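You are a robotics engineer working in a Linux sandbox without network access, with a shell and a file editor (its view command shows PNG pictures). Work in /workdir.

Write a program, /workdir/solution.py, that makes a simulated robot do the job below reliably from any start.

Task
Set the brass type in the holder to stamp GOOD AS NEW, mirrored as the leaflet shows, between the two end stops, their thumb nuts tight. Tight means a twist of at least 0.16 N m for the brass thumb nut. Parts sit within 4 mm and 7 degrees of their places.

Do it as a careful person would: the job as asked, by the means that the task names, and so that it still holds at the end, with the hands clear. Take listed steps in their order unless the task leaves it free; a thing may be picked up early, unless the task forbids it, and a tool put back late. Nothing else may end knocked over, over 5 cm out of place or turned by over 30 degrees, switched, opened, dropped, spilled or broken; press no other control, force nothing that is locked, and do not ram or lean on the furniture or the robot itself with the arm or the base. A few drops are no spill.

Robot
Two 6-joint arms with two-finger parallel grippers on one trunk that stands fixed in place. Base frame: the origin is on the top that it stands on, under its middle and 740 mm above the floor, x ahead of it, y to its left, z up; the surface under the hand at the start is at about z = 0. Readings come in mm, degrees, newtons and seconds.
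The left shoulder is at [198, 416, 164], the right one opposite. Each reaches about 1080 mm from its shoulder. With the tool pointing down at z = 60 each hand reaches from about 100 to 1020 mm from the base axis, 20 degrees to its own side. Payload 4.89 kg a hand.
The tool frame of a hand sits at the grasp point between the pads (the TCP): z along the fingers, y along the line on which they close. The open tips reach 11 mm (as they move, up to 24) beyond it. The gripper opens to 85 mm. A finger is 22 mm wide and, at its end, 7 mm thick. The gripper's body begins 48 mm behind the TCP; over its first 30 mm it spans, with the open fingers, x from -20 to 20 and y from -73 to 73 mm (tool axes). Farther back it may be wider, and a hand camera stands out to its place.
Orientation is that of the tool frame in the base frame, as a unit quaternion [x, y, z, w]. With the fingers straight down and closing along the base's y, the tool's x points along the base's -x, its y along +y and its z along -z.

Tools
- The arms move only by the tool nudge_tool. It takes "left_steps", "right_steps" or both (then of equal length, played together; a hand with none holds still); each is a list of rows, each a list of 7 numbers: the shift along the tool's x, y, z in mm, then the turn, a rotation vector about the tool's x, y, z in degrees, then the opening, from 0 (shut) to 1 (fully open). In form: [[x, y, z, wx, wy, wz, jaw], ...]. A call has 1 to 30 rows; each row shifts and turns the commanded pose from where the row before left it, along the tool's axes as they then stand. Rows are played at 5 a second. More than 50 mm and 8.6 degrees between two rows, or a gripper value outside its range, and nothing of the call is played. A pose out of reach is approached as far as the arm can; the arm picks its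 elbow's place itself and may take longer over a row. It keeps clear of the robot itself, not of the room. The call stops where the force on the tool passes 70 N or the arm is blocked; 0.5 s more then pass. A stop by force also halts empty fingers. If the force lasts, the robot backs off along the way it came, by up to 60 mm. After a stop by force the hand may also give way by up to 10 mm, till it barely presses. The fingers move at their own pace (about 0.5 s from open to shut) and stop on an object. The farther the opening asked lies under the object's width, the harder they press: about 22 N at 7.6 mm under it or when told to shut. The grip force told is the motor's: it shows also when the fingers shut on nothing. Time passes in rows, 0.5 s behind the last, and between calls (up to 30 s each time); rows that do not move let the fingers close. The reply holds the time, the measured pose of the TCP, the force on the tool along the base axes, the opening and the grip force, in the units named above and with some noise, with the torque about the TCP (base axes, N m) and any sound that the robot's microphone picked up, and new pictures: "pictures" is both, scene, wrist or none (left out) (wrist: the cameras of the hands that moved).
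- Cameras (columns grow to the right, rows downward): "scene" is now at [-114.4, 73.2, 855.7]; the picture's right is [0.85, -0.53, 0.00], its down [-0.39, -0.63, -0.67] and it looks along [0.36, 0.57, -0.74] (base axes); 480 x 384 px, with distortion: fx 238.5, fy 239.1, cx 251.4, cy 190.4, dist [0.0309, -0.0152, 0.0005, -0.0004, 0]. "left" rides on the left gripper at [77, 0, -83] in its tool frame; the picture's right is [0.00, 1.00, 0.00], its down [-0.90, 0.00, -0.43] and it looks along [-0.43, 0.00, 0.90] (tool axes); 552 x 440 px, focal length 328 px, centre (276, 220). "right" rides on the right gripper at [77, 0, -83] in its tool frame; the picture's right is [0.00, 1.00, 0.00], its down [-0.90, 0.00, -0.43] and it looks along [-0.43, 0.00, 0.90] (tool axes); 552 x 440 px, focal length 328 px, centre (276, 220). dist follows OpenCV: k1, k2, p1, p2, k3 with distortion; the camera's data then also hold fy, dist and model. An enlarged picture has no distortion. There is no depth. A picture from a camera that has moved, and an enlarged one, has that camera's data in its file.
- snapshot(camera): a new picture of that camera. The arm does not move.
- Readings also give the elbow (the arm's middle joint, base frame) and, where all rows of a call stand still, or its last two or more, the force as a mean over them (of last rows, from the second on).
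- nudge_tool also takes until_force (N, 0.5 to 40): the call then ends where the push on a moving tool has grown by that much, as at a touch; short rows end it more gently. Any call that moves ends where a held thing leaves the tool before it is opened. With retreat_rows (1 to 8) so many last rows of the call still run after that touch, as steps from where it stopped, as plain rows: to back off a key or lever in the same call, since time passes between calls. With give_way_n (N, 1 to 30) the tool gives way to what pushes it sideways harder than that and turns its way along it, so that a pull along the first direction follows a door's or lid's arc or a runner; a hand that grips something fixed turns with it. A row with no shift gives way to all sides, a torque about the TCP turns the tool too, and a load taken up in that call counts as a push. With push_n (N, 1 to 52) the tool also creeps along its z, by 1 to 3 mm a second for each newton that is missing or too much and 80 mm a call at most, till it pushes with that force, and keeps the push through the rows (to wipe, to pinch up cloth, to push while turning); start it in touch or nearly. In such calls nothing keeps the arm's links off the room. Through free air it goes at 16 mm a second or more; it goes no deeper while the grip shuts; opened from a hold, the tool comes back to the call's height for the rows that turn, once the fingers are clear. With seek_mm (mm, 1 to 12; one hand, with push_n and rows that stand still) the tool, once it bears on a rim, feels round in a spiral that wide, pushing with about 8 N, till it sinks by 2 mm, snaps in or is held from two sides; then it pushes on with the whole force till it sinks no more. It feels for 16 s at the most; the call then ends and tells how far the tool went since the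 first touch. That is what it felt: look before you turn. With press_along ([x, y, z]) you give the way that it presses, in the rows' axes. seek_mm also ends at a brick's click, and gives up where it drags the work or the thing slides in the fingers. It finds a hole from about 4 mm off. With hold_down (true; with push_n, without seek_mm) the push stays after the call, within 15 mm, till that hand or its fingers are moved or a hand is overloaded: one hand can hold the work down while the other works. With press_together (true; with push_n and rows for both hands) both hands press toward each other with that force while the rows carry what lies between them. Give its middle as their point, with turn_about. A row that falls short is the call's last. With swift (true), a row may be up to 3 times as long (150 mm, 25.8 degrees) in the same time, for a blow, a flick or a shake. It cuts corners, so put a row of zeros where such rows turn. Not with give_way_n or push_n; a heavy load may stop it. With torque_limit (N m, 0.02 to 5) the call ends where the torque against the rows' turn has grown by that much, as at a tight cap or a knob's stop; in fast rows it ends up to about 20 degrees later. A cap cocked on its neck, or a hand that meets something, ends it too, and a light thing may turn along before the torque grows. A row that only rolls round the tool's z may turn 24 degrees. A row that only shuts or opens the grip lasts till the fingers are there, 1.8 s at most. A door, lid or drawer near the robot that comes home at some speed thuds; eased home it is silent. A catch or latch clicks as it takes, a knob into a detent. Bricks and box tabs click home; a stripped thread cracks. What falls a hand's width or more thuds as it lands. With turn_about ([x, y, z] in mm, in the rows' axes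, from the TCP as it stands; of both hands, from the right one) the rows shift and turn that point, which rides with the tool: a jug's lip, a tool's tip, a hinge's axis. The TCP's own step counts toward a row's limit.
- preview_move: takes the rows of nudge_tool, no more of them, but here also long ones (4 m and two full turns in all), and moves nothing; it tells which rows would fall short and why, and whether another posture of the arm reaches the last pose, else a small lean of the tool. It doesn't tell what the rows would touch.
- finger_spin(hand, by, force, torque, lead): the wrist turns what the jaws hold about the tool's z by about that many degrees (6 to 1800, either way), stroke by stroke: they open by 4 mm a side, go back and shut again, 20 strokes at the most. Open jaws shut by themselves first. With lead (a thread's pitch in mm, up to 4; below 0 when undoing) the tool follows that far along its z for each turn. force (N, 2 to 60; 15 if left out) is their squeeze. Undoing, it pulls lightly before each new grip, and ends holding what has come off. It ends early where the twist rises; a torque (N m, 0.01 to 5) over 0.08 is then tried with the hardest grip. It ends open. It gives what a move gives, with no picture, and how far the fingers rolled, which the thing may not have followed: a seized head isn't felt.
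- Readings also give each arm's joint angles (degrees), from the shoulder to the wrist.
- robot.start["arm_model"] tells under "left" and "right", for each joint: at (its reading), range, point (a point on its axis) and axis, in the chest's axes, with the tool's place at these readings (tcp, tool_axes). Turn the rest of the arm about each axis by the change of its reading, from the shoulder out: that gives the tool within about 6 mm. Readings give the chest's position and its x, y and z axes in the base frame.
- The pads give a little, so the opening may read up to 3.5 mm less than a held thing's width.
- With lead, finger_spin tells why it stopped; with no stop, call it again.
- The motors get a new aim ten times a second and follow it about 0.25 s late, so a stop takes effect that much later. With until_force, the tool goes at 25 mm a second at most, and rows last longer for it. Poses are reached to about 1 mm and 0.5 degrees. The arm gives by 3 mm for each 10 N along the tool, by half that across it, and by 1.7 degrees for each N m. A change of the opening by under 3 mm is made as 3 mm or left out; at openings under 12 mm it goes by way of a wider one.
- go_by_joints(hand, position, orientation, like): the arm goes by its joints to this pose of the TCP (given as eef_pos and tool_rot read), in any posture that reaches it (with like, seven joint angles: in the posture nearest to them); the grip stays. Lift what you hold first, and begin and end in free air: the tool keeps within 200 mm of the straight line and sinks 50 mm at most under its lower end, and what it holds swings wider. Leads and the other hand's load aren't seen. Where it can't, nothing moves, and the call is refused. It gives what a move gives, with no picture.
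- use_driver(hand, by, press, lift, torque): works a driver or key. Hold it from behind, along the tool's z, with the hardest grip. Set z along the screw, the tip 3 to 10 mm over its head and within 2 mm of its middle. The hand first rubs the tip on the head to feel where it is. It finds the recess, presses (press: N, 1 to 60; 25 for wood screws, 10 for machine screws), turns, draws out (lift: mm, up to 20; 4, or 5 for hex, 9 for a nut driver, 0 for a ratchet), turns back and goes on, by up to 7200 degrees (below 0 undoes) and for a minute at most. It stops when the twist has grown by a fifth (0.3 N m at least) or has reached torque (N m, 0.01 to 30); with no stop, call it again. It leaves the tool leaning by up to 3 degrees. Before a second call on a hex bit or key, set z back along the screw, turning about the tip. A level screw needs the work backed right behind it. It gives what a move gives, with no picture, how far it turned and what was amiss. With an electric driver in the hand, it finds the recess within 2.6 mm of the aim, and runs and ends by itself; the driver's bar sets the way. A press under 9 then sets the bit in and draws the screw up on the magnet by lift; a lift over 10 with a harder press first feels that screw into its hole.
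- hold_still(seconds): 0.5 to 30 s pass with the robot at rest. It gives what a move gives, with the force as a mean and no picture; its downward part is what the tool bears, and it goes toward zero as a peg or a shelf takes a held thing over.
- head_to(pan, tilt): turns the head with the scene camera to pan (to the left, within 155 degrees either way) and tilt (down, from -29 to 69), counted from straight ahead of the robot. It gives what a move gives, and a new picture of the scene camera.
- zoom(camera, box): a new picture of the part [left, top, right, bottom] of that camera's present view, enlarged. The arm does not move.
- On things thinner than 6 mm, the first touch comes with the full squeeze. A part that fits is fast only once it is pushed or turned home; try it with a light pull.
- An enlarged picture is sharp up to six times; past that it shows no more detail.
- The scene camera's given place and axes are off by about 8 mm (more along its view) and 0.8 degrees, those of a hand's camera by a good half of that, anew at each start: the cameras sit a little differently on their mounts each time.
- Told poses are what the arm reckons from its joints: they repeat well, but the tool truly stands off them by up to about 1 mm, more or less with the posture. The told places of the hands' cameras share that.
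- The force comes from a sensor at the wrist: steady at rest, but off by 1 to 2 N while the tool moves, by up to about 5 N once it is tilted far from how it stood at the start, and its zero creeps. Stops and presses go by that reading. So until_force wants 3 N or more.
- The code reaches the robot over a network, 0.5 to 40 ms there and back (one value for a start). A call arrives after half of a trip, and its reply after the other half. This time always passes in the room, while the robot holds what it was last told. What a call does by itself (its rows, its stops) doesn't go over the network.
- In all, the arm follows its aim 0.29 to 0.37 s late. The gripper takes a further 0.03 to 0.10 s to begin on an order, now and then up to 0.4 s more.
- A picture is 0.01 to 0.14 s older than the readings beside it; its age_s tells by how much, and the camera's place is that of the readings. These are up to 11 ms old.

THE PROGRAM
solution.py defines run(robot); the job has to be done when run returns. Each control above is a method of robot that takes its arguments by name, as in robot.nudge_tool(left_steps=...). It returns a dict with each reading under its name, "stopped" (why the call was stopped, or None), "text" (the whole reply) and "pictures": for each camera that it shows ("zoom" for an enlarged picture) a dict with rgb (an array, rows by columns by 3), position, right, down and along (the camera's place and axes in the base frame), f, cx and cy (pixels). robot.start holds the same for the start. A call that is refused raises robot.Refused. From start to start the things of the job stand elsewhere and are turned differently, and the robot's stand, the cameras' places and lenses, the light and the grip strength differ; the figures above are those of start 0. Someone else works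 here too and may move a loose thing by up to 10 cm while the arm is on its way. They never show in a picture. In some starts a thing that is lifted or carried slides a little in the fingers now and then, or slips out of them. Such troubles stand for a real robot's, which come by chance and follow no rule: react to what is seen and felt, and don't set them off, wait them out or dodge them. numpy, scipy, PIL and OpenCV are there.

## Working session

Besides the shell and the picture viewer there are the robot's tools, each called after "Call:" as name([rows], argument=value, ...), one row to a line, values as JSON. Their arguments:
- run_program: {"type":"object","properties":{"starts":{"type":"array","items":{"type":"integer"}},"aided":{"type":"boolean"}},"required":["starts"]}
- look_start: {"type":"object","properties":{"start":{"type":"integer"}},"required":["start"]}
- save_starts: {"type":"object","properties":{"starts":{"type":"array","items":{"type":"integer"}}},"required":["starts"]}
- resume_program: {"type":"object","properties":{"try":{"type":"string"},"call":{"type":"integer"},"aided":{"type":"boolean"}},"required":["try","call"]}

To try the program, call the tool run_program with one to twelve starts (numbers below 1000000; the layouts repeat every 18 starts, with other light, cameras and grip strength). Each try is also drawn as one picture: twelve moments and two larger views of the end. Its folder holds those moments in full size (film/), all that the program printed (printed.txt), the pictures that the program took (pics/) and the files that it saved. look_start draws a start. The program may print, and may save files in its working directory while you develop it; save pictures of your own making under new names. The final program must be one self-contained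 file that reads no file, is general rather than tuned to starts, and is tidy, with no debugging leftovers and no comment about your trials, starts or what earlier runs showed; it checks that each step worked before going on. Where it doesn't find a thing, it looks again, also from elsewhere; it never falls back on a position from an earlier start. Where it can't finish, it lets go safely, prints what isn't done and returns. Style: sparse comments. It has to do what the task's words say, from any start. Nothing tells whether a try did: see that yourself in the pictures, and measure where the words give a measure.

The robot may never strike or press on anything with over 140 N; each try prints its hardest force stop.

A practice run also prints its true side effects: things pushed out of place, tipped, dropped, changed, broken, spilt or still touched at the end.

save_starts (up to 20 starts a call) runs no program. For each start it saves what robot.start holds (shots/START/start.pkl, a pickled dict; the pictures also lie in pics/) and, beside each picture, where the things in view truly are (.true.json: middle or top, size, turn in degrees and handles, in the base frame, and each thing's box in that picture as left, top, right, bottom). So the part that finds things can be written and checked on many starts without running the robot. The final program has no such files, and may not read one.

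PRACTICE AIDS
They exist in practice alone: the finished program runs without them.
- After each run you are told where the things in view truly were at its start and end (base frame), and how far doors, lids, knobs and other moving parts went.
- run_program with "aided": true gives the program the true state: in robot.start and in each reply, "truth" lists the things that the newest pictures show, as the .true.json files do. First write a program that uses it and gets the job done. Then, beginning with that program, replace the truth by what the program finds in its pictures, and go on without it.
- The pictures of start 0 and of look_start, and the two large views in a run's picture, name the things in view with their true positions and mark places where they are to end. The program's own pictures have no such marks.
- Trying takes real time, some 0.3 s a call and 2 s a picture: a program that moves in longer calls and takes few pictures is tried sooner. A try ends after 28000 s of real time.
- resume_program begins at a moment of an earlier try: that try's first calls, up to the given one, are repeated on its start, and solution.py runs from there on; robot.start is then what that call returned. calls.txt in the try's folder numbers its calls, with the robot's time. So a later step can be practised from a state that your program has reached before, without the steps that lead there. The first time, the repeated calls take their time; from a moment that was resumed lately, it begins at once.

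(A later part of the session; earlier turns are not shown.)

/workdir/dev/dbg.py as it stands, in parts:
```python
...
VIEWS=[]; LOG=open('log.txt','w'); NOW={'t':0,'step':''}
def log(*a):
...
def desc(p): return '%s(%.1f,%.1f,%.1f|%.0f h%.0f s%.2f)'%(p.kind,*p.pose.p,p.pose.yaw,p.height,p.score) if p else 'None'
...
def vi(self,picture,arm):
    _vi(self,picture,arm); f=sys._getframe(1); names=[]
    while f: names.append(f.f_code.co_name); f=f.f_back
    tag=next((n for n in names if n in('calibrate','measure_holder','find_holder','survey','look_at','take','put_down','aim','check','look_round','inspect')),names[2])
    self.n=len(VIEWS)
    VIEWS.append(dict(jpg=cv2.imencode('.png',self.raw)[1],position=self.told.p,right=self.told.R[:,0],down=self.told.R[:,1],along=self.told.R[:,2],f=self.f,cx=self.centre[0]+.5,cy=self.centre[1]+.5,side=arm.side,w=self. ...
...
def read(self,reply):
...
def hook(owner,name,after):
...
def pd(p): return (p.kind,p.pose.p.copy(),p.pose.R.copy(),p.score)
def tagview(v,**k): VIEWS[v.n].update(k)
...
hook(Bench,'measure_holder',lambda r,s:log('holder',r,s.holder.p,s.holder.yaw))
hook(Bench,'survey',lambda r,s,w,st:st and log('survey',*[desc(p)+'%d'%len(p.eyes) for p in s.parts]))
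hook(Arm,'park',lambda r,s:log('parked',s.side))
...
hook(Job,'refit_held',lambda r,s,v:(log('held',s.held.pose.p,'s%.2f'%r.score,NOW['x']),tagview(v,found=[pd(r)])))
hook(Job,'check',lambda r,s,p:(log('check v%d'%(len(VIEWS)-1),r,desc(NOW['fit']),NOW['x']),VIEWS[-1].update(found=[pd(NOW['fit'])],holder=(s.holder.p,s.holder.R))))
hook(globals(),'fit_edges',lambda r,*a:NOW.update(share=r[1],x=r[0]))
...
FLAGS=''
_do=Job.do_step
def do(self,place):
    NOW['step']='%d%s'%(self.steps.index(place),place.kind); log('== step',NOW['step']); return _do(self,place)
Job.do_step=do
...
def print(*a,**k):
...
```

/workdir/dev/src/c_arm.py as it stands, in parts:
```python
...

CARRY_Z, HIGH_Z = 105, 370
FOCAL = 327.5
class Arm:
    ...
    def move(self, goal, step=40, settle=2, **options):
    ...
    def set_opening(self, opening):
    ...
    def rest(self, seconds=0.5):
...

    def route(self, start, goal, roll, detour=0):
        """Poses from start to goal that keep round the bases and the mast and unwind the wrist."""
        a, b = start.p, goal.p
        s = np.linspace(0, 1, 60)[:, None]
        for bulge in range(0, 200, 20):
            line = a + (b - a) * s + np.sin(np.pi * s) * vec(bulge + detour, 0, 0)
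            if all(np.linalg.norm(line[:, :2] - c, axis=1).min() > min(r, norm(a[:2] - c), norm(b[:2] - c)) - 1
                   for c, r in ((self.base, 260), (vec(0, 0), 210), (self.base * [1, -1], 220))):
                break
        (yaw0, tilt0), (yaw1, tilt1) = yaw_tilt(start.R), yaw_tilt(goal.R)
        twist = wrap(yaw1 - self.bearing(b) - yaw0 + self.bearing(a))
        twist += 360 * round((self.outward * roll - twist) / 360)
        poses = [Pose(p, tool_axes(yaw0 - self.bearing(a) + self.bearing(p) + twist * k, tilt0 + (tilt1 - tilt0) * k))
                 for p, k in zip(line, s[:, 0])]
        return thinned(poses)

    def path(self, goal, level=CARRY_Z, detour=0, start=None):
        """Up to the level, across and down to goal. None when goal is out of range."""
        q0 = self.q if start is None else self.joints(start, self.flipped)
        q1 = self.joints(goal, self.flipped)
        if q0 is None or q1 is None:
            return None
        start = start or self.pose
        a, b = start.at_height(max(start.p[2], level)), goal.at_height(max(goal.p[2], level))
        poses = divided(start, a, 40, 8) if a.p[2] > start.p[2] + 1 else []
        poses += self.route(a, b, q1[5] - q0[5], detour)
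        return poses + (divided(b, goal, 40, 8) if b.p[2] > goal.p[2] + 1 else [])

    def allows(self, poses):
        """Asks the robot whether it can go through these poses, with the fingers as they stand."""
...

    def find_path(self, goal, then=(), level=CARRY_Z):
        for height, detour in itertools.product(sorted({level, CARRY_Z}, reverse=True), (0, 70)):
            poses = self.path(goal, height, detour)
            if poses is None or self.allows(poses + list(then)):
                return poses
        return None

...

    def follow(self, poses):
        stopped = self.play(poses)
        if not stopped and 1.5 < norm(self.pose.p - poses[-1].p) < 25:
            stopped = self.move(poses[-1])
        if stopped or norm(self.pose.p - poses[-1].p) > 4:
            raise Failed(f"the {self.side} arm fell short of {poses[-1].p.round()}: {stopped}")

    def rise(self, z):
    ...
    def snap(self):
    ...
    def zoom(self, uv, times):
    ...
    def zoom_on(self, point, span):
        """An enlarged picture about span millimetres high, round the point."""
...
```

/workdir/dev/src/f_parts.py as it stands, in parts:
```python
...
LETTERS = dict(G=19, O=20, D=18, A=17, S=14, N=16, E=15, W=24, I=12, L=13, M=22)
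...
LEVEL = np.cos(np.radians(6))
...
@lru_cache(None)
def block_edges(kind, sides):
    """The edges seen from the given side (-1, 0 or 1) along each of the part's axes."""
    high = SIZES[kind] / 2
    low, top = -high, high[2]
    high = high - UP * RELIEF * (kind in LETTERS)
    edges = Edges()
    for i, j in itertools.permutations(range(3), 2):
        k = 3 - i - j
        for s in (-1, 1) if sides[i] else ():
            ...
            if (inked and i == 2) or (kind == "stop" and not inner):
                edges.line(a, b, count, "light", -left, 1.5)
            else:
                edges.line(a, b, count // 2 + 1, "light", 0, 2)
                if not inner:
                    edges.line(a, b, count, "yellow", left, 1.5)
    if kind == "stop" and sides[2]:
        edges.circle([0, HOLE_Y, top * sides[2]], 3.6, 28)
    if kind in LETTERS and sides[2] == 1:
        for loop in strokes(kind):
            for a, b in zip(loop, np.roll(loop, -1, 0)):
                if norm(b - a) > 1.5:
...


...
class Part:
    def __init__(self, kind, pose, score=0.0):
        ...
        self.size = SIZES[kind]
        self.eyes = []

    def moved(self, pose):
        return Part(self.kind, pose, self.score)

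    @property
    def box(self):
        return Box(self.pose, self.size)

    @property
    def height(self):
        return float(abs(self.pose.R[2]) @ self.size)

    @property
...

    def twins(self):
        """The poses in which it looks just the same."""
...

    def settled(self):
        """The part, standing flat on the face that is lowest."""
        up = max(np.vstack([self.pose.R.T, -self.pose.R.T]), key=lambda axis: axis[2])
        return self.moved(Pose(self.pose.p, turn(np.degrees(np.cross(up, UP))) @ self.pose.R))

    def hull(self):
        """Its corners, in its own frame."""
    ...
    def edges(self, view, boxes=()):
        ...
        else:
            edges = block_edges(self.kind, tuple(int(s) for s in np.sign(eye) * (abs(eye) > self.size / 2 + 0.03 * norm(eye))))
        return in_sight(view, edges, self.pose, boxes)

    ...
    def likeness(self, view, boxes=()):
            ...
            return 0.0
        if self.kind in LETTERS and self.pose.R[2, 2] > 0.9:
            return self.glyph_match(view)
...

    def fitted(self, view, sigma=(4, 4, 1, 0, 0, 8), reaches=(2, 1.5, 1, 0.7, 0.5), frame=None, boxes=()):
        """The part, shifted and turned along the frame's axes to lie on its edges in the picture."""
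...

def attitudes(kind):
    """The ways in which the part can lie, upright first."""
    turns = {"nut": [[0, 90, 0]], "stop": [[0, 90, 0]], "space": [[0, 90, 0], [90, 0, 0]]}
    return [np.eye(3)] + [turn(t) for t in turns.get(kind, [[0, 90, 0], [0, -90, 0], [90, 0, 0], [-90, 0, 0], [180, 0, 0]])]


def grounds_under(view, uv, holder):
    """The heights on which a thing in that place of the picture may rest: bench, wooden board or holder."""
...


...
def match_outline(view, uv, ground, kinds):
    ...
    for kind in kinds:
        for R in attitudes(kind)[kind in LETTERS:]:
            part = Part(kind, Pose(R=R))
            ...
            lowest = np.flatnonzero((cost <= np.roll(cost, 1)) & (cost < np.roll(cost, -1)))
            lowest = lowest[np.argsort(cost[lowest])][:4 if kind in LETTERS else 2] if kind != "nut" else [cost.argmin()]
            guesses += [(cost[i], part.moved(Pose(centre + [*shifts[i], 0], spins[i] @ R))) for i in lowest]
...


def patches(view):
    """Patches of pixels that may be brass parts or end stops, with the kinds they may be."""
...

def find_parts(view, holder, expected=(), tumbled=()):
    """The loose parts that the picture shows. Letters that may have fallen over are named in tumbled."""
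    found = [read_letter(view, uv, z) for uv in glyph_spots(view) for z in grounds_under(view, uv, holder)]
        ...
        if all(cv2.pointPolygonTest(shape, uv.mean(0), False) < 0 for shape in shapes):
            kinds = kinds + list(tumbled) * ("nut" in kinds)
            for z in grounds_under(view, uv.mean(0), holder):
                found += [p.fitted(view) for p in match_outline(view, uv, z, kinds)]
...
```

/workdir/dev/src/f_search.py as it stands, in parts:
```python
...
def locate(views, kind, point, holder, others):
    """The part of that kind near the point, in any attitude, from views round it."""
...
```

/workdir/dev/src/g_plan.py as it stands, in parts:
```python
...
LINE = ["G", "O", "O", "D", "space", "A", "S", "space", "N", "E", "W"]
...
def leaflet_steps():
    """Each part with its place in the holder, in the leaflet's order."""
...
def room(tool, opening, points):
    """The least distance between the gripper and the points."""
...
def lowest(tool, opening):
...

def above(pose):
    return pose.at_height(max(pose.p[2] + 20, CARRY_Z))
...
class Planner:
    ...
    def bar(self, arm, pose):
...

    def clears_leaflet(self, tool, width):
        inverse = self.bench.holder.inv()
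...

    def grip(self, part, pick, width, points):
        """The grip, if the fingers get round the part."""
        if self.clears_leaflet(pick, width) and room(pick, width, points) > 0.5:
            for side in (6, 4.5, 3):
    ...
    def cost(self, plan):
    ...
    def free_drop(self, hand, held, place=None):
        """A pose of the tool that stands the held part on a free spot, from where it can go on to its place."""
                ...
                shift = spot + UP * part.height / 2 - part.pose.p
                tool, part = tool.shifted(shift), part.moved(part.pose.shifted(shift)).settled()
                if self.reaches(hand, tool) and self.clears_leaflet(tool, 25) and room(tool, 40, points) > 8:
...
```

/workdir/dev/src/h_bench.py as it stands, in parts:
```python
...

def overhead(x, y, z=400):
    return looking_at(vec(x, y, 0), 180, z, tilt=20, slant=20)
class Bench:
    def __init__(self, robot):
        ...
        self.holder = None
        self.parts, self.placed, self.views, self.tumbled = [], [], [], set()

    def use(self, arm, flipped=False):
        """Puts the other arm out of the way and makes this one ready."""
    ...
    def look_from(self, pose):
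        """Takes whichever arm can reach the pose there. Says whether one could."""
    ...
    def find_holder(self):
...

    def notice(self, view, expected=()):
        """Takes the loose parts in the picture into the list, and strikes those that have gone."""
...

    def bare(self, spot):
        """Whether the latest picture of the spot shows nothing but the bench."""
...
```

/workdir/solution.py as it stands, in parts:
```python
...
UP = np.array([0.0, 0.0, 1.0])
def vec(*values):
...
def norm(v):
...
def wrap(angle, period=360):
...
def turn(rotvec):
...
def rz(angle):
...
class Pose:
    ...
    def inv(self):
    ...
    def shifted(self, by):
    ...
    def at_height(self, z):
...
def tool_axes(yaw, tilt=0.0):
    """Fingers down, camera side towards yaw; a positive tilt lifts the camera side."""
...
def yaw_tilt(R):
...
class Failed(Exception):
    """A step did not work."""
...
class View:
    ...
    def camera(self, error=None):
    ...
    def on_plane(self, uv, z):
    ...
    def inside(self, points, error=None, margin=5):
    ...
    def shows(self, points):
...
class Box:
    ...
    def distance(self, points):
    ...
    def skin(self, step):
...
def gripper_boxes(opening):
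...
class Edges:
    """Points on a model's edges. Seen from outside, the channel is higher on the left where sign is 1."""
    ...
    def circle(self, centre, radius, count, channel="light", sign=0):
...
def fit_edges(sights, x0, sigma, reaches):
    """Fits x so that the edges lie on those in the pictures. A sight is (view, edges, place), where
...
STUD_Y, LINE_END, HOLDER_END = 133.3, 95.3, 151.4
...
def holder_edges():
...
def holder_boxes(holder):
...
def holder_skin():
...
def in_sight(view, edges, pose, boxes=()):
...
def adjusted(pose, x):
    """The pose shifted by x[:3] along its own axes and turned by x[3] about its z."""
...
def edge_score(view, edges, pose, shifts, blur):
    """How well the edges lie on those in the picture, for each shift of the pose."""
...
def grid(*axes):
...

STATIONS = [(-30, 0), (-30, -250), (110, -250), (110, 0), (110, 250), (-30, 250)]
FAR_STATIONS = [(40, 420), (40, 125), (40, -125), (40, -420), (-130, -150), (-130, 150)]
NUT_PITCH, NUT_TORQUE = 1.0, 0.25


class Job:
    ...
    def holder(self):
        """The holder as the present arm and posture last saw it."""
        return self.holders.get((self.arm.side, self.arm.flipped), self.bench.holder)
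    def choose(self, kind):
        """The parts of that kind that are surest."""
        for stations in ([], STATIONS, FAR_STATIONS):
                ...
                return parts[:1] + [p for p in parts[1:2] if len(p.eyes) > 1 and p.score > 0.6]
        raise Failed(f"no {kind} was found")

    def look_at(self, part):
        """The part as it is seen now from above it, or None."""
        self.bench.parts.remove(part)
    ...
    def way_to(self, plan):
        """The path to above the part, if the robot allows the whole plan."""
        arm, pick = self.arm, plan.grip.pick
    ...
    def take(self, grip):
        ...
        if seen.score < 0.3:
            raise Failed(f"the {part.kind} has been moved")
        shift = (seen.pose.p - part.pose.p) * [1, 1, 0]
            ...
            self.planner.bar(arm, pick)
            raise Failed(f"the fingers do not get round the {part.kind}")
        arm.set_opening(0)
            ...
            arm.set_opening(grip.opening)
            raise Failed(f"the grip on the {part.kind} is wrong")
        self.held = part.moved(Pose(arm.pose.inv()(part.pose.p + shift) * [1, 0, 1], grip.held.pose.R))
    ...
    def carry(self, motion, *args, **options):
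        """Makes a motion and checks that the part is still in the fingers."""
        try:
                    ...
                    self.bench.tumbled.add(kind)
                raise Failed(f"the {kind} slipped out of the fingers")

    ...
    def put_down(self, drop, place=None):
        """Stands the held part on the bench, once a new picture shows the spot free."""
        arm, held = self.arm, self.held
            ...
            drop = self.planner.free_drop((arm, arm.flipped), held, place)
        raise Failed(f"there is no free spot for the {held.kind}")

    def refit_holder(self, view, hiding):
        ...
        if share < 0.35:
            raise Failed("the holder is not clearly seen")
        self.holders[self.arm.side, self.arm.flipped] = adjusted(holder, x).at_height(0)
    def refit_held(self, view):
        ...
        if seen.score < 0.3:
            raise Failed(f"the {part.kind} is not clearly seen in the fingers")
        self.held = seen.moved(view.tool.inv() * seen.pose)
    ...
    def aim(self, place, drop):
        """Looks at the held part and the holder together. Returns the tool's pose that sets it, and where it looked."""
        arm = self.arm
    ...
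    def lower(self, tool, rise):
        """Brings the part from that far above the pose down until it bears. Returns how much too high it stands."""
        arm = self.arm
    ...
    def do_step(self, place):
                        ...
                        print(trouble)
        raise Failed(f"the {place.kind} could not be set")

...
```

```bash
cd /workdir/dev; python3 - <<'E'
import re
def sub(f,a,b):
    s=open(f).read(); assert a in s,(f,a); open(f,'w').write(s.replace(a,b,1))
def cut(f,a,b,new):
    s=open(f).read(); i=s.index(a); j=s.index(b,i) if b else len(s); open(f,'w').write(s[:i]+new+s[j:])
f='src/f_parts.py'
sub(f,'def block_edges(kind, sides):','def block_edges(kind, sides, face_up):')
sub(f,'''    if kind in LETTERS and sides[2] == 1:
        for loop''','''    if kind in LETTERS and sides[2] == 1 and face_up:
        for loop''')
sub(f,'''            edges = block_edges(self.kind, tuple(int(s) for s in np.sign(eye) * (abs(eye) > self.size / 2 + 0.03 * norm(eye))))''',
'''            sides = np.sign(eye) * (abs(eye) > self.size / 2 + 0.03 * norm(eye))
            edges = block_edges(self.kind, tuple(int(s) for s in sides), self.face_up)''')
sub(f,'''        if self.kind in LETTERS and self.pose.R[2, 2] > 0.9:''','''        if self.face_up:''')
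sub(f,'''    @property
    def upright(self):''','''    @property
    def face_up(self):
        return self.kind in LETTERS and bool(self.pose.R[2, 2] > 0.9)

    @property
    def upright(self):''')
sub(f,'''        self.eyes = []
''','''        self.eyes = []
        self.fallen = False
''')
cut(f,'def attitudes(kind):','def grounds_under','''def attitudes(kind):
    """The ways in which a part other than a letter can lie."""
    return [turn(t) for t in ([0, 0, 0], [0, 90, 0], [90, 0, 0])[:3 if kind == "space" else 2]]


''')
sub(f,'attitudes(kind)[kind in LETTERS:]','attitudes(kind)')
sub(f,'[:4 if kind in LETTERS else 2] if kind != "nut" else [cost.argmin()]','[:1 if kind == "nut" else 2]')
sub(f,'''def find_parts(view, holder, expected=(), tumbled=()):
    """The loose parts that the picture shows. Letters that may have fallen over are named in tumbled."""''','''def find_parts(view, holder, expected=()):
    """The loose parts that the picture shows, but for letters that have fallen over."""''')
sub(f,'''            kinds = kinds + list(tumbled) * ("nut" in kinds)
''','')

f='src/c_arm.py'
sub(f,'CARRY_Z, HIGH_Z = 105, 370','CARRY_Z, HIGH_Z = 92, 370')
cut(f,'    def route(self','        (yaw0, tilt0)','''    def line(self, a, b, via):
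        """Points from a to b, by way of the given ones or else round the bases and the mast."""
        s = np.linspace(0, 1, 60)
        if len(via):
            corners = np.vstack([a, via, b])[:, :2]
            length = np.r_[0, np.cumsum(np.linalg.norm(np.diff(corners, axis=0), axis=1) + 1e-6)]
            return np.column_stack([np.interp(s, length / length[-1], c) for c in corners.T] + [a[2] + s * (b[2] - a[2])])
        for bulge in range(0, 200, 20):
            line = a + np.outer(s, b - a) + np.outer(np.sin(np.pi * s), [bulge, 0, 0])
            if all(np.linalg.norm(line[:, :2] - c, axis=1).min() > min(r, norm(a[:2] - c), norm(b[:2] - c)) - 1
                   for c, r in ((self.base, 260), (vec(0, 0), 210), (self.base * [1, -1], 220))):
                break
        return line

    def route(self, start, goal, roll, via):
        """Poses from start to goal, turning the way round that the wrist's roll asks for."""
        a, b = start.p, goal.p
''')
sub(f,'for p, k in zip(line, s[:, 0])]','for p, k in zip(self.line(a, b, via), np.linspace(0, 1, 60))]')
sub(f,'def path(self, goal, level=CARRY_Z, detour=0, start=None):','def path(self, goal, level=CARRY_Z, via=(), start=None):')
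sub(f,'q1[5] - q0[5], detour)','q1[5] - q0[5], via)')
cut(f,'    def find_path(self','    def follow(','''    def find_path(self, goal, then=(), level=CARRY_Z, via=()):
        wide = [(self.pose.p + goal.p) / 2 + [80, 0, 0]]
        for height, way in itertools.product(sorted({level, CARRY_Z}, reverse=True), [via] * bool(len(via)) + [(), wide]):
            poses = self.path(goal, height, way)
            if poses is None or self.allows(poses + list(then)):
                return poses
        return None

    def travel(self, goal, level=CARRY_Z, via=()):
        poses = self.find_path(goal, level=level, via=via)
        if poses is None:
            raise Failed(f"the {self.side} arm finds no way to {goal.p.round()}")
        self.follow(poses)

''')

f='src/h_bench.py'
sub(f,'''def overhead(x, y, z=400):''','''STATIONS = [(-30, 0), (-30, -250), (110, -250), (110, 0), (110, 250), (-30, 250)]
FAR_STATIONS = [(40, 420), (40, 125), (40, -125), (40, -420), (-130, -150), (-130, 150)]


def overhead(x, y, z=400):''')
sub(f,'self.parts, self.placed, self.views, self.tumbled = [], [], [], set()','self.parts, self.placed, self.views = [], [], []')
cut(f,'    def notice(self','    def bare(self','''    def set_parts(self):
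        return [place.moved(self.holder * place.pose) for place in self.placed]

    def on_holder(self, point, margin=0):
        x, y, _ = self.holder.inv()(point)
        return abs(x) < 36 + margin and abs(y) < HOLDER_END + margin

    def notice(self, view, expected=()):
        """Takes the loose parts in the picture into the list, and strikes those that have gone."""
        self.views = self.views[-60:] + [view]
        settled = self.set_parts() + [p for p in self.parts if p.fallen]
        found = [p for p in find_parts(view, self.holder, expected) if abs(self.holder.inv()(p.pose.p)[0]) < 320
                 and view.inside(p.pose.p, margin=12) and all(apart(p, q) > 11 for q in settled)]
        eye = view.camera().p
        for old in [p for p in self.parts if not p.fallen]:
            new = min(found, key=lambda p: apart(p, old), default=None)
            if new and apart(new, old) < 12:
                same = new.kind == old.kind and apart(new, old) < 5
                if same:
                    new.eyes = old.eyes
                if new.score < old.score - 0.15:
                    found.remove(new)
                    if same:
                        old.seen_from(eye)
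                else:
                    self.parts.remove(old)
            elif view.shows(old.box.corners(6)).all():
                old.score -= 0.35
                if old.score < 0.3:
                    self.parts.remove(old)
        for new in found:
            new.seen_from(eye)
        self.parts += found
        return found

    def add(self, part):
        """Takes in a part of which there is no doubt."""
        part.eyes, part.score = [UP, -UP], 1.0
        part.fallen = not part.upright or self.on_holder(part.pose.p)
        self.parts = [p for p in self.parts if apart(p, part) > 12] + [part]
        return part

    def candidates(self, kind):
        """The likeliest first. A part far back counts only once two views agree: the leaflet shows parts too."""
        sure = [p for p in self.parts if p.kind == kind and (p.fallen or not self.on_holder(p.pose.p))
                and (len(p.eyes) > 1 or self.holder.inv()(p.pose.p)[0] < 150)]
        return sorted(sure, key=lambda p: -min(p.score, 0.75) - 0.3 * min(len(p.eyes), 2) - p.fallen)

    def look_over(self, station):
        views = []
        if self.look_from(overhead(*self.holder([*station, 0])[:2])):
            views = [self.arm.zoom(uv, 1.75) for uv in itertools.product((158, 394), (126, 270))]
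        for view in views:
            self.notice(view)
        return views

    def survey(self, wanted, stations):
        for station in stations:
            if all(sum(len(p.eyes) > 1 for p in self.candidates(kind)) >= wanted.count(kind) for kind in wanted):
                return
            self.look_over(station)

    def look_round(self, kind, point):
        """The part of that kind near the point, seen from all sides, or None."""
        views = []
        for yaw in (270, 180, 90, 0, 225, 135):
            pose = Pose(point * [1, 1, 0] + rz(yaw) @ [40, 0, max(point[2], 25) + 85], tool_axes(yaw))
            if len(views) < 4 and clears_leaflet(self.holder, pose, 75) and self.look_from(pose):
                views.append(self.arm.zoom_on(point, 110))
        if len(views) < 2:
            return None
        others = [p for p in self.parts if 18 < norm(p.pose.p - point) < 90 and len(p.eyes) > 1] + self.set_parts()
        part = locate(views, kind, point, self.holder, others)
        rivals = {"space", "nut"} - {kind} if kind != "stop" else ()
        least = max([0.35] + [score for score in (locate(views, k, point, self.holder, others).score for k in rivals)
                              if score > 0.6])
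        return part if part.score > least else None

    def search(self, kind, near):
        """Finds a part that has fallen or gone missing, first round the place where it last was."""
        known, tried = [p for p in self.parts if len(p.eyes) > 1] + self.set_parts(), []
        x, y, _ = self.holder.inv()(near)
        for stations in ([(np.clip(x, -80, 110), y + side) for side in (-50, 50)], STATIONS, FAR_STATIONS):
            spots = [view.on_plane(uv.mean(0), 35 if self.on_holder(view.on_plane(uv.mean(0), 35)) else 14)
                     for station in stations for view in self.look_over(station)
                     for uv, kinds in patches(view) if (kind == "stop") == ("stop" in kinds)]
            new = [p for p in self.parts if p.kind == kind and p.score > 0.55 and all(apart(p, q) > 10 for q in known)]
            plain = [p for p in new if p.upright and len(p.eyes) > 1 and not self.on_holder(p.pose.p, 12)]
            if plain:
                return self.add(max(plain, key=lambda p: p.score))
            spots = [s for s in spots if sum(norm(s - t) < 12 for t in spots) > 1 and self.holder.inv()(s)[0] < 220]
            spots.sort(key=lambda s: norm(s - near) + 250 * any(p.box.distance(s) < 7 for p in known))
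            guess = [vec(*near[:2], 35)] * self.on_holder(near, 20)
            spots = [p.pose.p for p in new] + spots[:1] + guess + spots[1:]
            for _ in range(4):
                spot = next((s for s in spots if all(norm(s - t) > 22 for t in tried)), None)
                if spot is not None:
                    tried.append(spot)
                    part = self.look_round(kind, spot)
                    if part and all(norm(part.pose.p - p.pose.p) > 8 for p in self.set_parts()):
                        return self.add(part)
        return None

    def obstacles(self, part):
        """Points on everything round that part which the gripper has to keep off."""
        others = [p for p in self.parts if p is not part and 11 < apart(p, part) < 280] + self.set_parts()
        points = [p.box.skin(3) for p in others] + [self.holder(holder_skin())]
        for base in [arm.base for arm in self.arms] + [vec(0, 0)]:
            points += [Edges().circle([*base, z], 84, 40).points for z in range(0, 241, 15)]
        return np.vstack(points)

    def lane(self, start, goal):
        """Points that lead beside the holder, so that nothing is carried along above it."""
        a, b = self.holder.inv()([start, goal])
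        x = 62 * np.sign(b[0] if abs(b[0]) > 40 else a[0] + 0.01)
        via = [[x, np.clip(a[1], -175, 175), 0]] * bool(abs(a[1]) > 160 and a[0] / x < 1) + [[x, b[1], 0]] * bool(abs(b[0]) <= 40)
        return self.holder(via) if via else ()

''')
sub('src/f_parts.py','''    @property
    def box(self):''','''    def seen_from(self, eye):
        if all(norm(eye - other) > 80 for other in self.eyes):
            self.eyes = self.eyes + [eye]

    @property
    def box(self):''')
sub('src/f_parts.py','''def attitudes(kind):''','''def apart(a, b):
    return norm(a.pose.p[:2] - b.pose.p[:2])


def attitudes(kind):''')
f='src/g_plan.py'
cut(f,'    def clears_leaflet','    def grip(self','')
sub(f,'def above(pose):','''def clears_leaflet(holder, tool, width):
    """The leaflet leans back from a line behind the holder."""
    inverse = holder.inv()
    corners = inverse(tool(np.vstack([box.corners() for box in gripper_boxes(width + 10)])))
    return (corners[:, 0] - 0.7 * corners[:, 2]).max() < max(165, inverse(tool([0, 0, 24]))[0] + 24 - tool.p[2] / 10)


def above(pose):''')
s=open(f).read().replace('self.clears_leaflet(','clears_leaflet(self.bench.holder, ').replace(' + 24 - tool.p[2] / 10',' + 24'); open(f,'w').write(s)
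E
cat > src/i_job.py <<'E'


# ---------------------------------------------------------------- the job

NUT_PITCH, NUT_TORQUE = 1.0, 0.25


class Job:
    def __init__(self, robot):
        self.robot = robot
        self.bench = Bench(robot)
        self.planner = Planner(self.bench)
        self.steps = leaflet_steps()
        self.holders = {}
        self.held, self.grip_width = None, 0.0
        self.lost_at = None

    @property
    def arm(self):
        return self.bench.arm

    @property
    def holder(self):
        """The holder as the present arm and posture last saw it."""
        return self.holders.get((self.arm.side, self.arm.flipped), self.bench.holder)

    def choose(self, kind):
        """The parts of that kind that are surest."""
        bench = self.bench
        if self.lost_at is not None:
            near, self.lost_at = self.lost_at, None
            bench.search(kind, near)
        if not bench.candidates(kind):
            bench.survey([kind], STATIONS + FAR_STATIONS)
        if not bench.candidates(kind) and not bench.search(kind, bench.holder.p):
            raise Failed(f"no {kind} was found")
        first, *rest = bench.candidates(kind)
        return [first] + [p for p in rest[:1] if len(p.eyes) > 1 and p.score > 0.6 and not first.fallen]

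    def hiding(self, part):
        near = [p for p in self.bench.set_parts() if apart(p, part) < 80]
        return holder_boxes(self.holder) + [Box(p.pose, p.size - 0.5) for p in near]

    def look_at(self, part):
        """The part as it is seen now from above it, or None."""
        bench = self.bench
        bench.parts.remove(part)
        if part.fallen:
            seen = part.fitted(self.arm.zoom_on(part.pose.p, 80), (3, 3, 0.5, 0, 0, 5), boxes=self.hiding(part))
            if seen.score > 0.3:
                return bench.add(seen)
        for span in () if part.fallen else (105, 330):
            found = bench.notice(self.arm.zoom_on(part.pose.p, span), [part])
            found = [p for p in found if p.kind == part.kind and p.score > 0.5]
            if found:
                seen = min(found, key=lambda p: apart(p, part))
                seen.eyes = seen.eyes + part.eyes
                return seen
        if len(part.eyes) > 1:
            self.lost_at = part.pose.p
        return None

    def way_to(self, plan):
        """The path to above the part, if the robot allows the whole plan."""
        arm, pick = self.arm, plan.grip.pick
        if abs(arm.width - plan.grip.opening) > 4:
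            arm.set_opening(plan.grip.opening)
        path = arm.find_path(above(pick), then=[pick])
        onward = path and arm.path(plan.drop, start=above(pick))
        if onward and arm.allows(path + onward):
            return path
        self.planner.bar(arm, plan.drop if path else pick)
        return None

    def approach(self, place):
        """Brings a hand above a part for the place. Returns the plan and the part, or None when it has to plan anew."""
        plan, part = self.planner.plan(self.choose(place.kind), place)
        self.bench.use(plan.arm, plan.flipped)
        arm, path = self.arm, self.way_to(plan)
        if not path:
            return None
        arm.follow(path)
        part = self.look_at(part)
        if part is None:
            return None
        plan, part = self.planner.plan([part], place)
        there = arm.pose.inv() * above(plan.grip.pick)
        if (plan.arm, plan.flipped) != (arm, arm.flipped) or norm(there.p) > 20 or np.trace(there.R) < 2.6:
            return None
        return (plan, part) if self.way_to(plan) else None

    def take(self, grip):
        arm, part, pick = self.arm, grip.part, grip.pick
        arm.jaw = grip.opening / 85
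        arm.move(pick.shifted(UP * (part.height + 6)))
        seen = part.fitted(arm.zoom_on(part.pose.p, 60), (2, 2, 0.6, 0, 0, 3), boxes=self.hiding(part))
        if seen.score < 0.25:
            raise Failed(f"the {part.kind} has been moved")
        shift = (seen.pose.p - part.pose.p) * [1, 1, 0]
        pick = pick.shifted(shift)
        if norm(shift) > 1:
            arm.move(pick.shifted(UP * (part.height + 3)), settle=1)
        touched = arm.move(pick, step=5, until_force=6)
        if not touched and norm(arm.pose.p - pick.p) > 1.3:
            touched = arm.move(pick, until_force=6)
        if touched or norm(arm.pose.p - pick.p) > 1.8:
            self.planner.bar(arm, pick)
            raise Failed(f"the fingers do not get round the {part.kind}")
        arm.set_opening(0)
        if not grip.width - 4 < arm.width < grip.width + 1.5:
            arm.set_opening(max(grip.opening, arm.width + 6))
            raise Failed(f"the grip on the {part.kind} is wrong")
        self.held = part.moved(Pose(arm.pose.inv()(part.pose.p + shift) * [1, 0, 1], grip.held.pose.R))
        self.grip_width = arm.width

    def carry(self, motion, *args, **options):
        """Makes a motion and checks that the part is still in the fingers."""
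        try:
            return motion(*args, **options)
        finally:
            if self.held and self.arm.width < self.grip_width - 3:
                kind, self.lost_at, self.held = self.held.kind, self.arm.pose(self.held.pose.p), None
                raise Failed(f"the {kind} slipped out of the fingers")

    def carry_to(self, goal):
        self.carry(self.arm.travel, goal, via=self.bench.lane(self.arm.pose.p, goal.p))

    def release(self):
        self.held = None
        self.arm.set_opening(self.grip_width + 9)

    def put_down(self, drop, place=None):
        """Stands the held part on the bench, once a new picture shows the spot free."""
        arm, held = self.arm, self.held
        for _ in range(6):
            if drop is None:
                break
            yaw, spot = yaw_tilt(drop.R)[0], drop(held.pose.p) * [1, 1, 0]
            lookout = Pose(spot + rz(yaw) @ [-30, 0, CARRY_Z + 5], tool_axes(yaw))
            if arm.find_path(lookout, then=[drop]):
                self.carry_to(lookout)
                view = arm.snap()
                view.held = [held.box]
                self.bench.notice(view)
                if self.bench.bare(spot):
                    self.carry(arm.travel, drop.shifted(UP * 12))
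                    self.carry(arm.move, drop.shifted(-UP * 5), step=1.2, until_force=4)
                    self.bench.add(held.moved(arm.pose * held.pose).settled(0))
                    self.release()
                    arm.move(above(arm.pose))
                    return
            self.planner.bar(arm, drop)
            drop = self.planner.free_drop((arm, arm.flipped), held, place)
        raise Failed(f"there is no free spot for the {held.kind}")

    def refit_holder(self, view, hiding):
        holder = self.holder
        boxes = holder_boxes(holder) + hiding + [Box(holder * p.pose, p.size) for p in self.bench.placed]
        edges = in_sight(view, holder_edges(), holder, boxes)
        across = np.arange(-5, 5.1, 0.5)
        shift = across[edge_score(view, edges, holder, across[:, None] * holder.R[:, 0], 0.5).argmax()]
        sight = (view, edges, lambda x: (adjusted(holder, x), None))
        x, share = fit_edges([sight], vec(shift, 0, 0, 0), [2, 1.5, 0.7, 0.4], (2.5, 1.8, 1.2, 0.8, 0.6))
        if share < 0.35:
            raise Failed("the holder is not clearly seen")
        self.holders[self.arm.side, self.arm.flipped] = adjusted(holder, x).at_height(0)

    def refit_held(self, view):
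        """Allows for the part having slid in the fingers."""
        part = self.held.moved(view.tool * self.held.pose)
        seen = part.fitted(view, (2.5, 0.3, 1.5, 0.3, 5, 0.5), frame=view.tool.R)
        if seen.score < 0.45:
            starts = [part.moved(part.pose.shifted(view.tool.R @ s)) for s in grid([-3, 0, 3], [0], [0, 3, 6])]
            fits = [p.fitted(view, (2.5, 0.3, 1.5, 0.3, 8, 0.5), frame=view.tool.R) for p in starts]
            seen = max(fits + [seen], key=lambda p: p.score)
        if seen.score < 0.3:
            raise Failed(f"the {part.kind} is not clearly seen in the fingers")
        self.held = seen.moved(view.tool.inv() * seen.pose)
        return seen

    def aim(self, place, drop):
        """Looks at the held part and the holder together. Returns the tool's pose that sets it, and where it looked."""
        arm = self.arm
        inward = drop.R[:, 0] @ (self.holder([0, np.sign(place.pose.p[1]) * STUD_Y, 0]) - drop.p)
        lookout = drop.shifted(UP * 34 - drop.R[:, 0] * (0 if place.kind in LINE else 28 - inward))
        if not arm.find_path(lookout):
            lookout = drop.shifted(UP * 34)
        if norm(arm.pose.p[:2] - lookout.p[:2]) > 50:
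            self.carry_to(lookout)
        else:
            self.carry(arm.travel, lookout)
        view = arm.zoom_on(arm.pose([12, 0, 35]), 95)
        seen = self.refit_held(view)
        self.refit_holder(view, [seen.box])
        goal = self.holder * place.pose
        goal = goal * Pose(R=rz(90 * round(wrap(seen.pose.yaw - goal.yaw) / 90)))
        return goal * self.held.pose.inv(), lookout

    def lower(self, tool, rise):
        """Brings the part from that far above the pose down until it bears. Returns how much too high it stands."""
        arm, held = self.arm, self.held
        if room(tool, self.grip_width - 3, self.bench.obstacles(held.moved(tool * held.pose))) < -0.5:
            raise Failed(f"the {held.kind} sits askew in the fingers")
        self.carry(arm.move, tool.shifted(UP * (rise + 8)), settle=1)
        self.carry(arm.move, tool.shifted(UP * (rise + 2)))
        if rise < 10 or not self.carry(arm.move, tool.shifted(UP * 2.5), step=2, settle=1, until_force=11):
            self.carry(arm.move, tool.shifted(-UP * 4), step=0.8, until_force=4)
        return arm.pose.p[2] - tool.p[2]

    def seek(self):
        self.carry(self.arm.play, [self.arm.pose], push_n=9, seek_mm=3)

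    def set_block(self, place, drop):
        arm = self.arm
        for attempt in range(3):
            tool, lookout = self.aim(place, drop)
            along = self.holder.R[:, 1]
            gap = 2.5 + attempt if place.kind in LINE else 0.3 * np.sign(place.pose.p[1])
            if self.lower(tool.shifted(along * gap), 23) > 2.5 and place.kind == "stop":
                self.seek()
            if arm.pose.p[2] < tool.p[2] + 2.5:
                break
        else:
            raise Failed(f"the {place.kind} does not go down into its place")
        if place.kind in LINE:
            self.carry(arm.move, tool.shifted(-0.6 * along).at_height(arm.pose.p[2] + 0.5), step=1, until_force=4)
        self.release()
        arm.move(arm.pose.shifted(UP * 25), settle=0)
        self.check(place, lookout)

    def set_nut(self, place, drop):
        tool, lookout = self.aim(place, drop)
        if self.lower(tool.shifted(UP * 6), 6) > 3:
            self.seek()
        self.tighten(place, lookout)

    def tighten(self, place, lookout):
        arm, tight = self.arm, False
        self.held = None
        for _ in range(5):
            stopped = arm.read(self.robot.finger_spin(hand=arm.side, by=1800, force=20, torque=NUT_TORQUE,
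                                                      lead=NUT_PITCH))["stopped"]
            if stopped:
                tight = "rose to the torque" in stopped
                break
        arm.set_opening(33)
        arm.move(arm.pose.shifted(UP * 25), settle=0)
        self.check(place, lookout)
        if not tight:
            self.bench.add(place.moved(self.holder * place.pose))
            raise Failed("the nut is not tight yet")

    def seated(self, place, view):
        part = place.moved(self.holder * place.pose)
        others = [Box(self.holder * p.pose, p.size - 0.5) for p in self.bench.placed if p is not place]
        seen = part.fitted(view, (1, 3, 1, 0, 0, 3), frame=self.holder.R, boxes=others + holder_boxes(self.holder))
        return seen.score > 0.35 and self.in_place(seen, place)

    def in_place(self, part, place):
        offs = [(self.holder * place.pose).inv() * pose for pose in part.twins()]
        most = 20 if place.kind == "nut" else 5
        return any(norm(off.p) < 2.8 and off.R[2, 2] > LEVEL and abs(off.yaw) < most for off in offs)

    def check(self, place, lookout):
        arm, point = self.arm, self.holder(place.pose.p)
        arm.jaw = 33 / 85
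        arm.travel(lookout)
        if not self.seated(place, arm.zoom_on(point, 80)):
            found = self.bench.look_round(place.kind, point)
            if found is None:
                self.lost_at = point
            elif not self.in_place(found, place):
                self.bench.add(found)
            else:
                return
            raise Failed(f"the {place.kind} is not in its place")

    def attempt(self, place):
        """One go at the step. Says whether the part is then in its place."""
        plan, part = self.approach(place) or (None, None)
        if plan is None:
            return False
        self.take(plan.grip)
        self.bench.parts.remove(part)
        if plan.final and place.kind == "nut" and norm((self.holder(place.pose.p) - part.pose.p)[:2]) < 3:
            self.tighten(place, above(self.arm.pose))
            return True
        self.carry(self.arm.move, above(self.arm.pose))
        if plan.final:
            (self.set_nut if place.kind == "nut" else self.set_block)(place, plan.drop)
        else:
            self.put_down(plan.drop, place)
        return plan.final

    def free_hand(self):
        """Lifts the hand clear, and stands what it holds on the bench."""
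        arm = self.arm
        self.carry(arm.rise, CARRY_Z)
        if self.held:
            self.put_down(self.planner.free_drop((arm, arm.flipped), self.held))

    def do_step(self, place):
        troubles = 0
        for _ in range(60):
            try:
                self.free_hand()
                if self.attempt(place):
                    return
            except (Failed, self.robot.Refused) as trouble:
                print(trouble)
                troubles += 1
                if troubles % 4 == 0:
                    self.planner.barred.clear()
                if troubles > 13:
                    break
        raise Failed(f"the {place.kind} could not be set")

    def inspect(self):
        """Looks along the finished line. Returns the places whose parts are not seen in them."""
        unseen = list(self.steps)
        for y, x in itertools.product((70, -70), (0, 30)):
            if any(p.pose.p[1] * y >= 0 for p in unseen) and self.bench.look_from(overhead(*self.holder([x, y, 0])[:2], 260)):
                for view in (self.arm.zoom_on(self.holder([0, y + s, 40]), 90) for s in (-40, 40)):
                    self.refit_holder(view, [])
                    unseen = [p for p in unseen if not self.seated(p, view)]
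        return unseen

    def work(self):
        bench = self.bench
        for arm in bench.arms:
            arm.rise(HIGH_Z)
        bench.find_holder()
        bench.survey([p.kind for p in self.steps], STATIONS)
        for place in self.steps:
            self.do_step(place)
            bench.placed.append(place)
            self.planner.barred.clear()
        for place in self.inspect():
            print(f"the last look does not show the {place.kind} in its place")

    def give_up(self, trouble):
        print(f"{trouble}; not set:", ", ".join(p.kind for p in self.steps if p not in self.bench.placed) or "nothing")
        for _ in range(3):
            try:
                self.free_hand()
                break
            except (Failed, self.robot.Refused) as more:
                print(more)
        if self.held:
            self.arm.move(self.arm.pose.at_height(15), step=3, until_force=5)
            self.release()
        self.arm.rise(CARRY_Z + 50)


def run(robot):
    job = Job(robot)
    try:
        job.work()
    except (Failed, robot.Refused) as trouble:
        job.give_up(trouble)
E
python3 - <<'E'
def sub(f,a,b):
    s=open(f).read(); assert a in s,(f,a); open(f,'w').write(s.replace(a,b,1))
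sub('src/f_parts.py','''    def settled(self):
        """The part, standing flat on the face that is lowest."""
        up = max(np.vstack([self.pose.R.T, -self.pose.R.T]), key=lambda axis: axis[2])
        return self.moved(Pose(self.pose.p, turn(np.degrees(np.cross(up, UP))) @ self.pose.R))
''','''    def settled(self):
        """The part, standing flat on the bench on the face that is lowest."""
        up = max(np.vstack([self.pose.R.T, -self.pose.R.T]), key=lambda axis: axis[2])
        R = turn(np.degrees(np.cross(up, UP))) @ self.pose.R
        return self.moved(Pose([*self.pose.p[:2], abs(R[2]) @ self.size / 2], R))
''')
sub('src/i_job.py','.settled(0)','.settled()')
sub('src/f_parts.py','''        return float(abs(self.pose.R[2]) @ self.size)
''','''        return float(np.ptp(self.hull() @ self.pose.R[2]) if self.kind == "nut" else abs(self.pose.R[2]) @ self.size)
''')
sub('src/f_parts.py','''        R = turn(np.degrees(np.cross(up, UP))) @ self.pose.R
        return self.moved(Pose([*self.pose.p[:2], abs(R[2]) @ self.size / 2], R))''','''        part = self.moved(Pose(self.pose.p, turn(np.degrees(np.cross(up, UP))) @ self.pose.R))
        return part.moved(part.pose.at_height(part.height / 2))''')
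f='dbg.py'
sub(f,"hook(Job,'check',lambda r,s,p:(log('check v%d'%(len(VIEWS)-1),r,desc(NOW['fit']),NOW['x']),VIEWS[-1].update(found=[pd(NOW['fit'])],holder=(s.holder.p,s.holder.R))))",
"""hook(Job,'seated',lambda r,s,p,v:((r or VIEWS[v.n]['tag']=='check') and log('check v%d'%v.n,r,desc(NOW['fit']),NOW['x']),tagview(v,found=VIEWS[v.n].get('found',[])+[pd(NOW['fit'])],holder=(s.holder.p,s.holder.R))))
hook(globals(),'locate',lambda r,vs,k,p,h,o:(log('locate v%d-%d'%(vs[0].n,vs[-1].n),p,desc(r),'tilt %.0f'%np.degrees(np.arccos(np.clip(r.pose.R[2,2],-1,1)))),[tagview(v,found=VIEWS[v.n].get('found') or [pd(r)],holder=(h.p,h.R),p=p,others=[pd(q) for q in o]) for v in vs]))
hook(Bench,'search',lambda r,s,k,n:log('search',k,n,'->',desc(r)))
hook(Job,'seek',lambda r,s:log('seek',s.arm.pose.p))""")
sub(f,"'calibrate','measure_holder','find_holder','survey',","'calibrate','measure_holder','find_holder','look_over',")
sub(f,"hook(Bench,'survey',lambda r,s,w,st:st and","hook(Bench,'survey',lambda r,s,w,st:")
sub(f,"_do=Job.do_step","""SLIP=0.0
_rows=Arm.rows
RNG=np.random.default_rng(5)
def rows(self,poses):
    r=_rows(self,poses); job=NOW.get('job')
    if SLIP and job and job.held and sys._getframe(1).f_code.co_name=='play':
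        for i,(row,p) in enumerate(zip(r,poses)):
            if p.p[2]>80 and RNG.random()<SLIP*(norm(row[:3])+3)/100:
                for q in r[i:i+2]: q[6]=0.5
                del r[i+2:]; r+=[[0,0,0,0,0,0,0]]*5; log('FORCED DROP',p.p); break
    return r
Arm.rows=rows
_do=Job.do_step""")
sub(f,"    NOW['step']='%d%s'","    NOW['job']=self; NOW['step']='%d%s'")
E
./mk.sh; python3 -m pyflakes ../solution.py 2>/dev/null | head; python3 t11.py | head -3
```

```text
2002 ../solution.py
A [350.   50.   36.4] [200.   0.] 17.0 held [ 0.   0.  25.9] -> [339.  100.   36.4] [270.   0.] 1 1 0.2
S [353.5  40.4  29. ] [-70. -25.] 21.0 held [ 0.  -0.  24.3] -> [364.  122.   21.8] [270.  65.] 1 0 0.4
W [346.5  59.7  38.4] [110. -25.] 21.0 held [ 2.  -0.  28.8] -> [364.  126.9  22.4] [270.  65.] 2 1 0.5
```

```bash
cd /workdir/dev; wc -l src/*.py dbg.py; cat mk.sh
```

```text
   78 src/a_base.py
  253 src/b_view.py
  238 src/c_arm.py
   85 src/d_holder.py
   78 src/e_calib.py
  345 src/f_parts.py
   76 src/f_search.py
  202 src/g_plan.py
  204 src/h_bench.py
  360 src/i_job.py
   83 dbg.py
 2002 total
#!/bin/sh
cd /workdir/dev; if [ "$1" = final ]; then cat src/*.py > ../solution.py; else cat src/*.py dbg.py $1 > ../solution.py; fi; python3 -m py_compile ../solution.py; wc -l ../solution.py
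```

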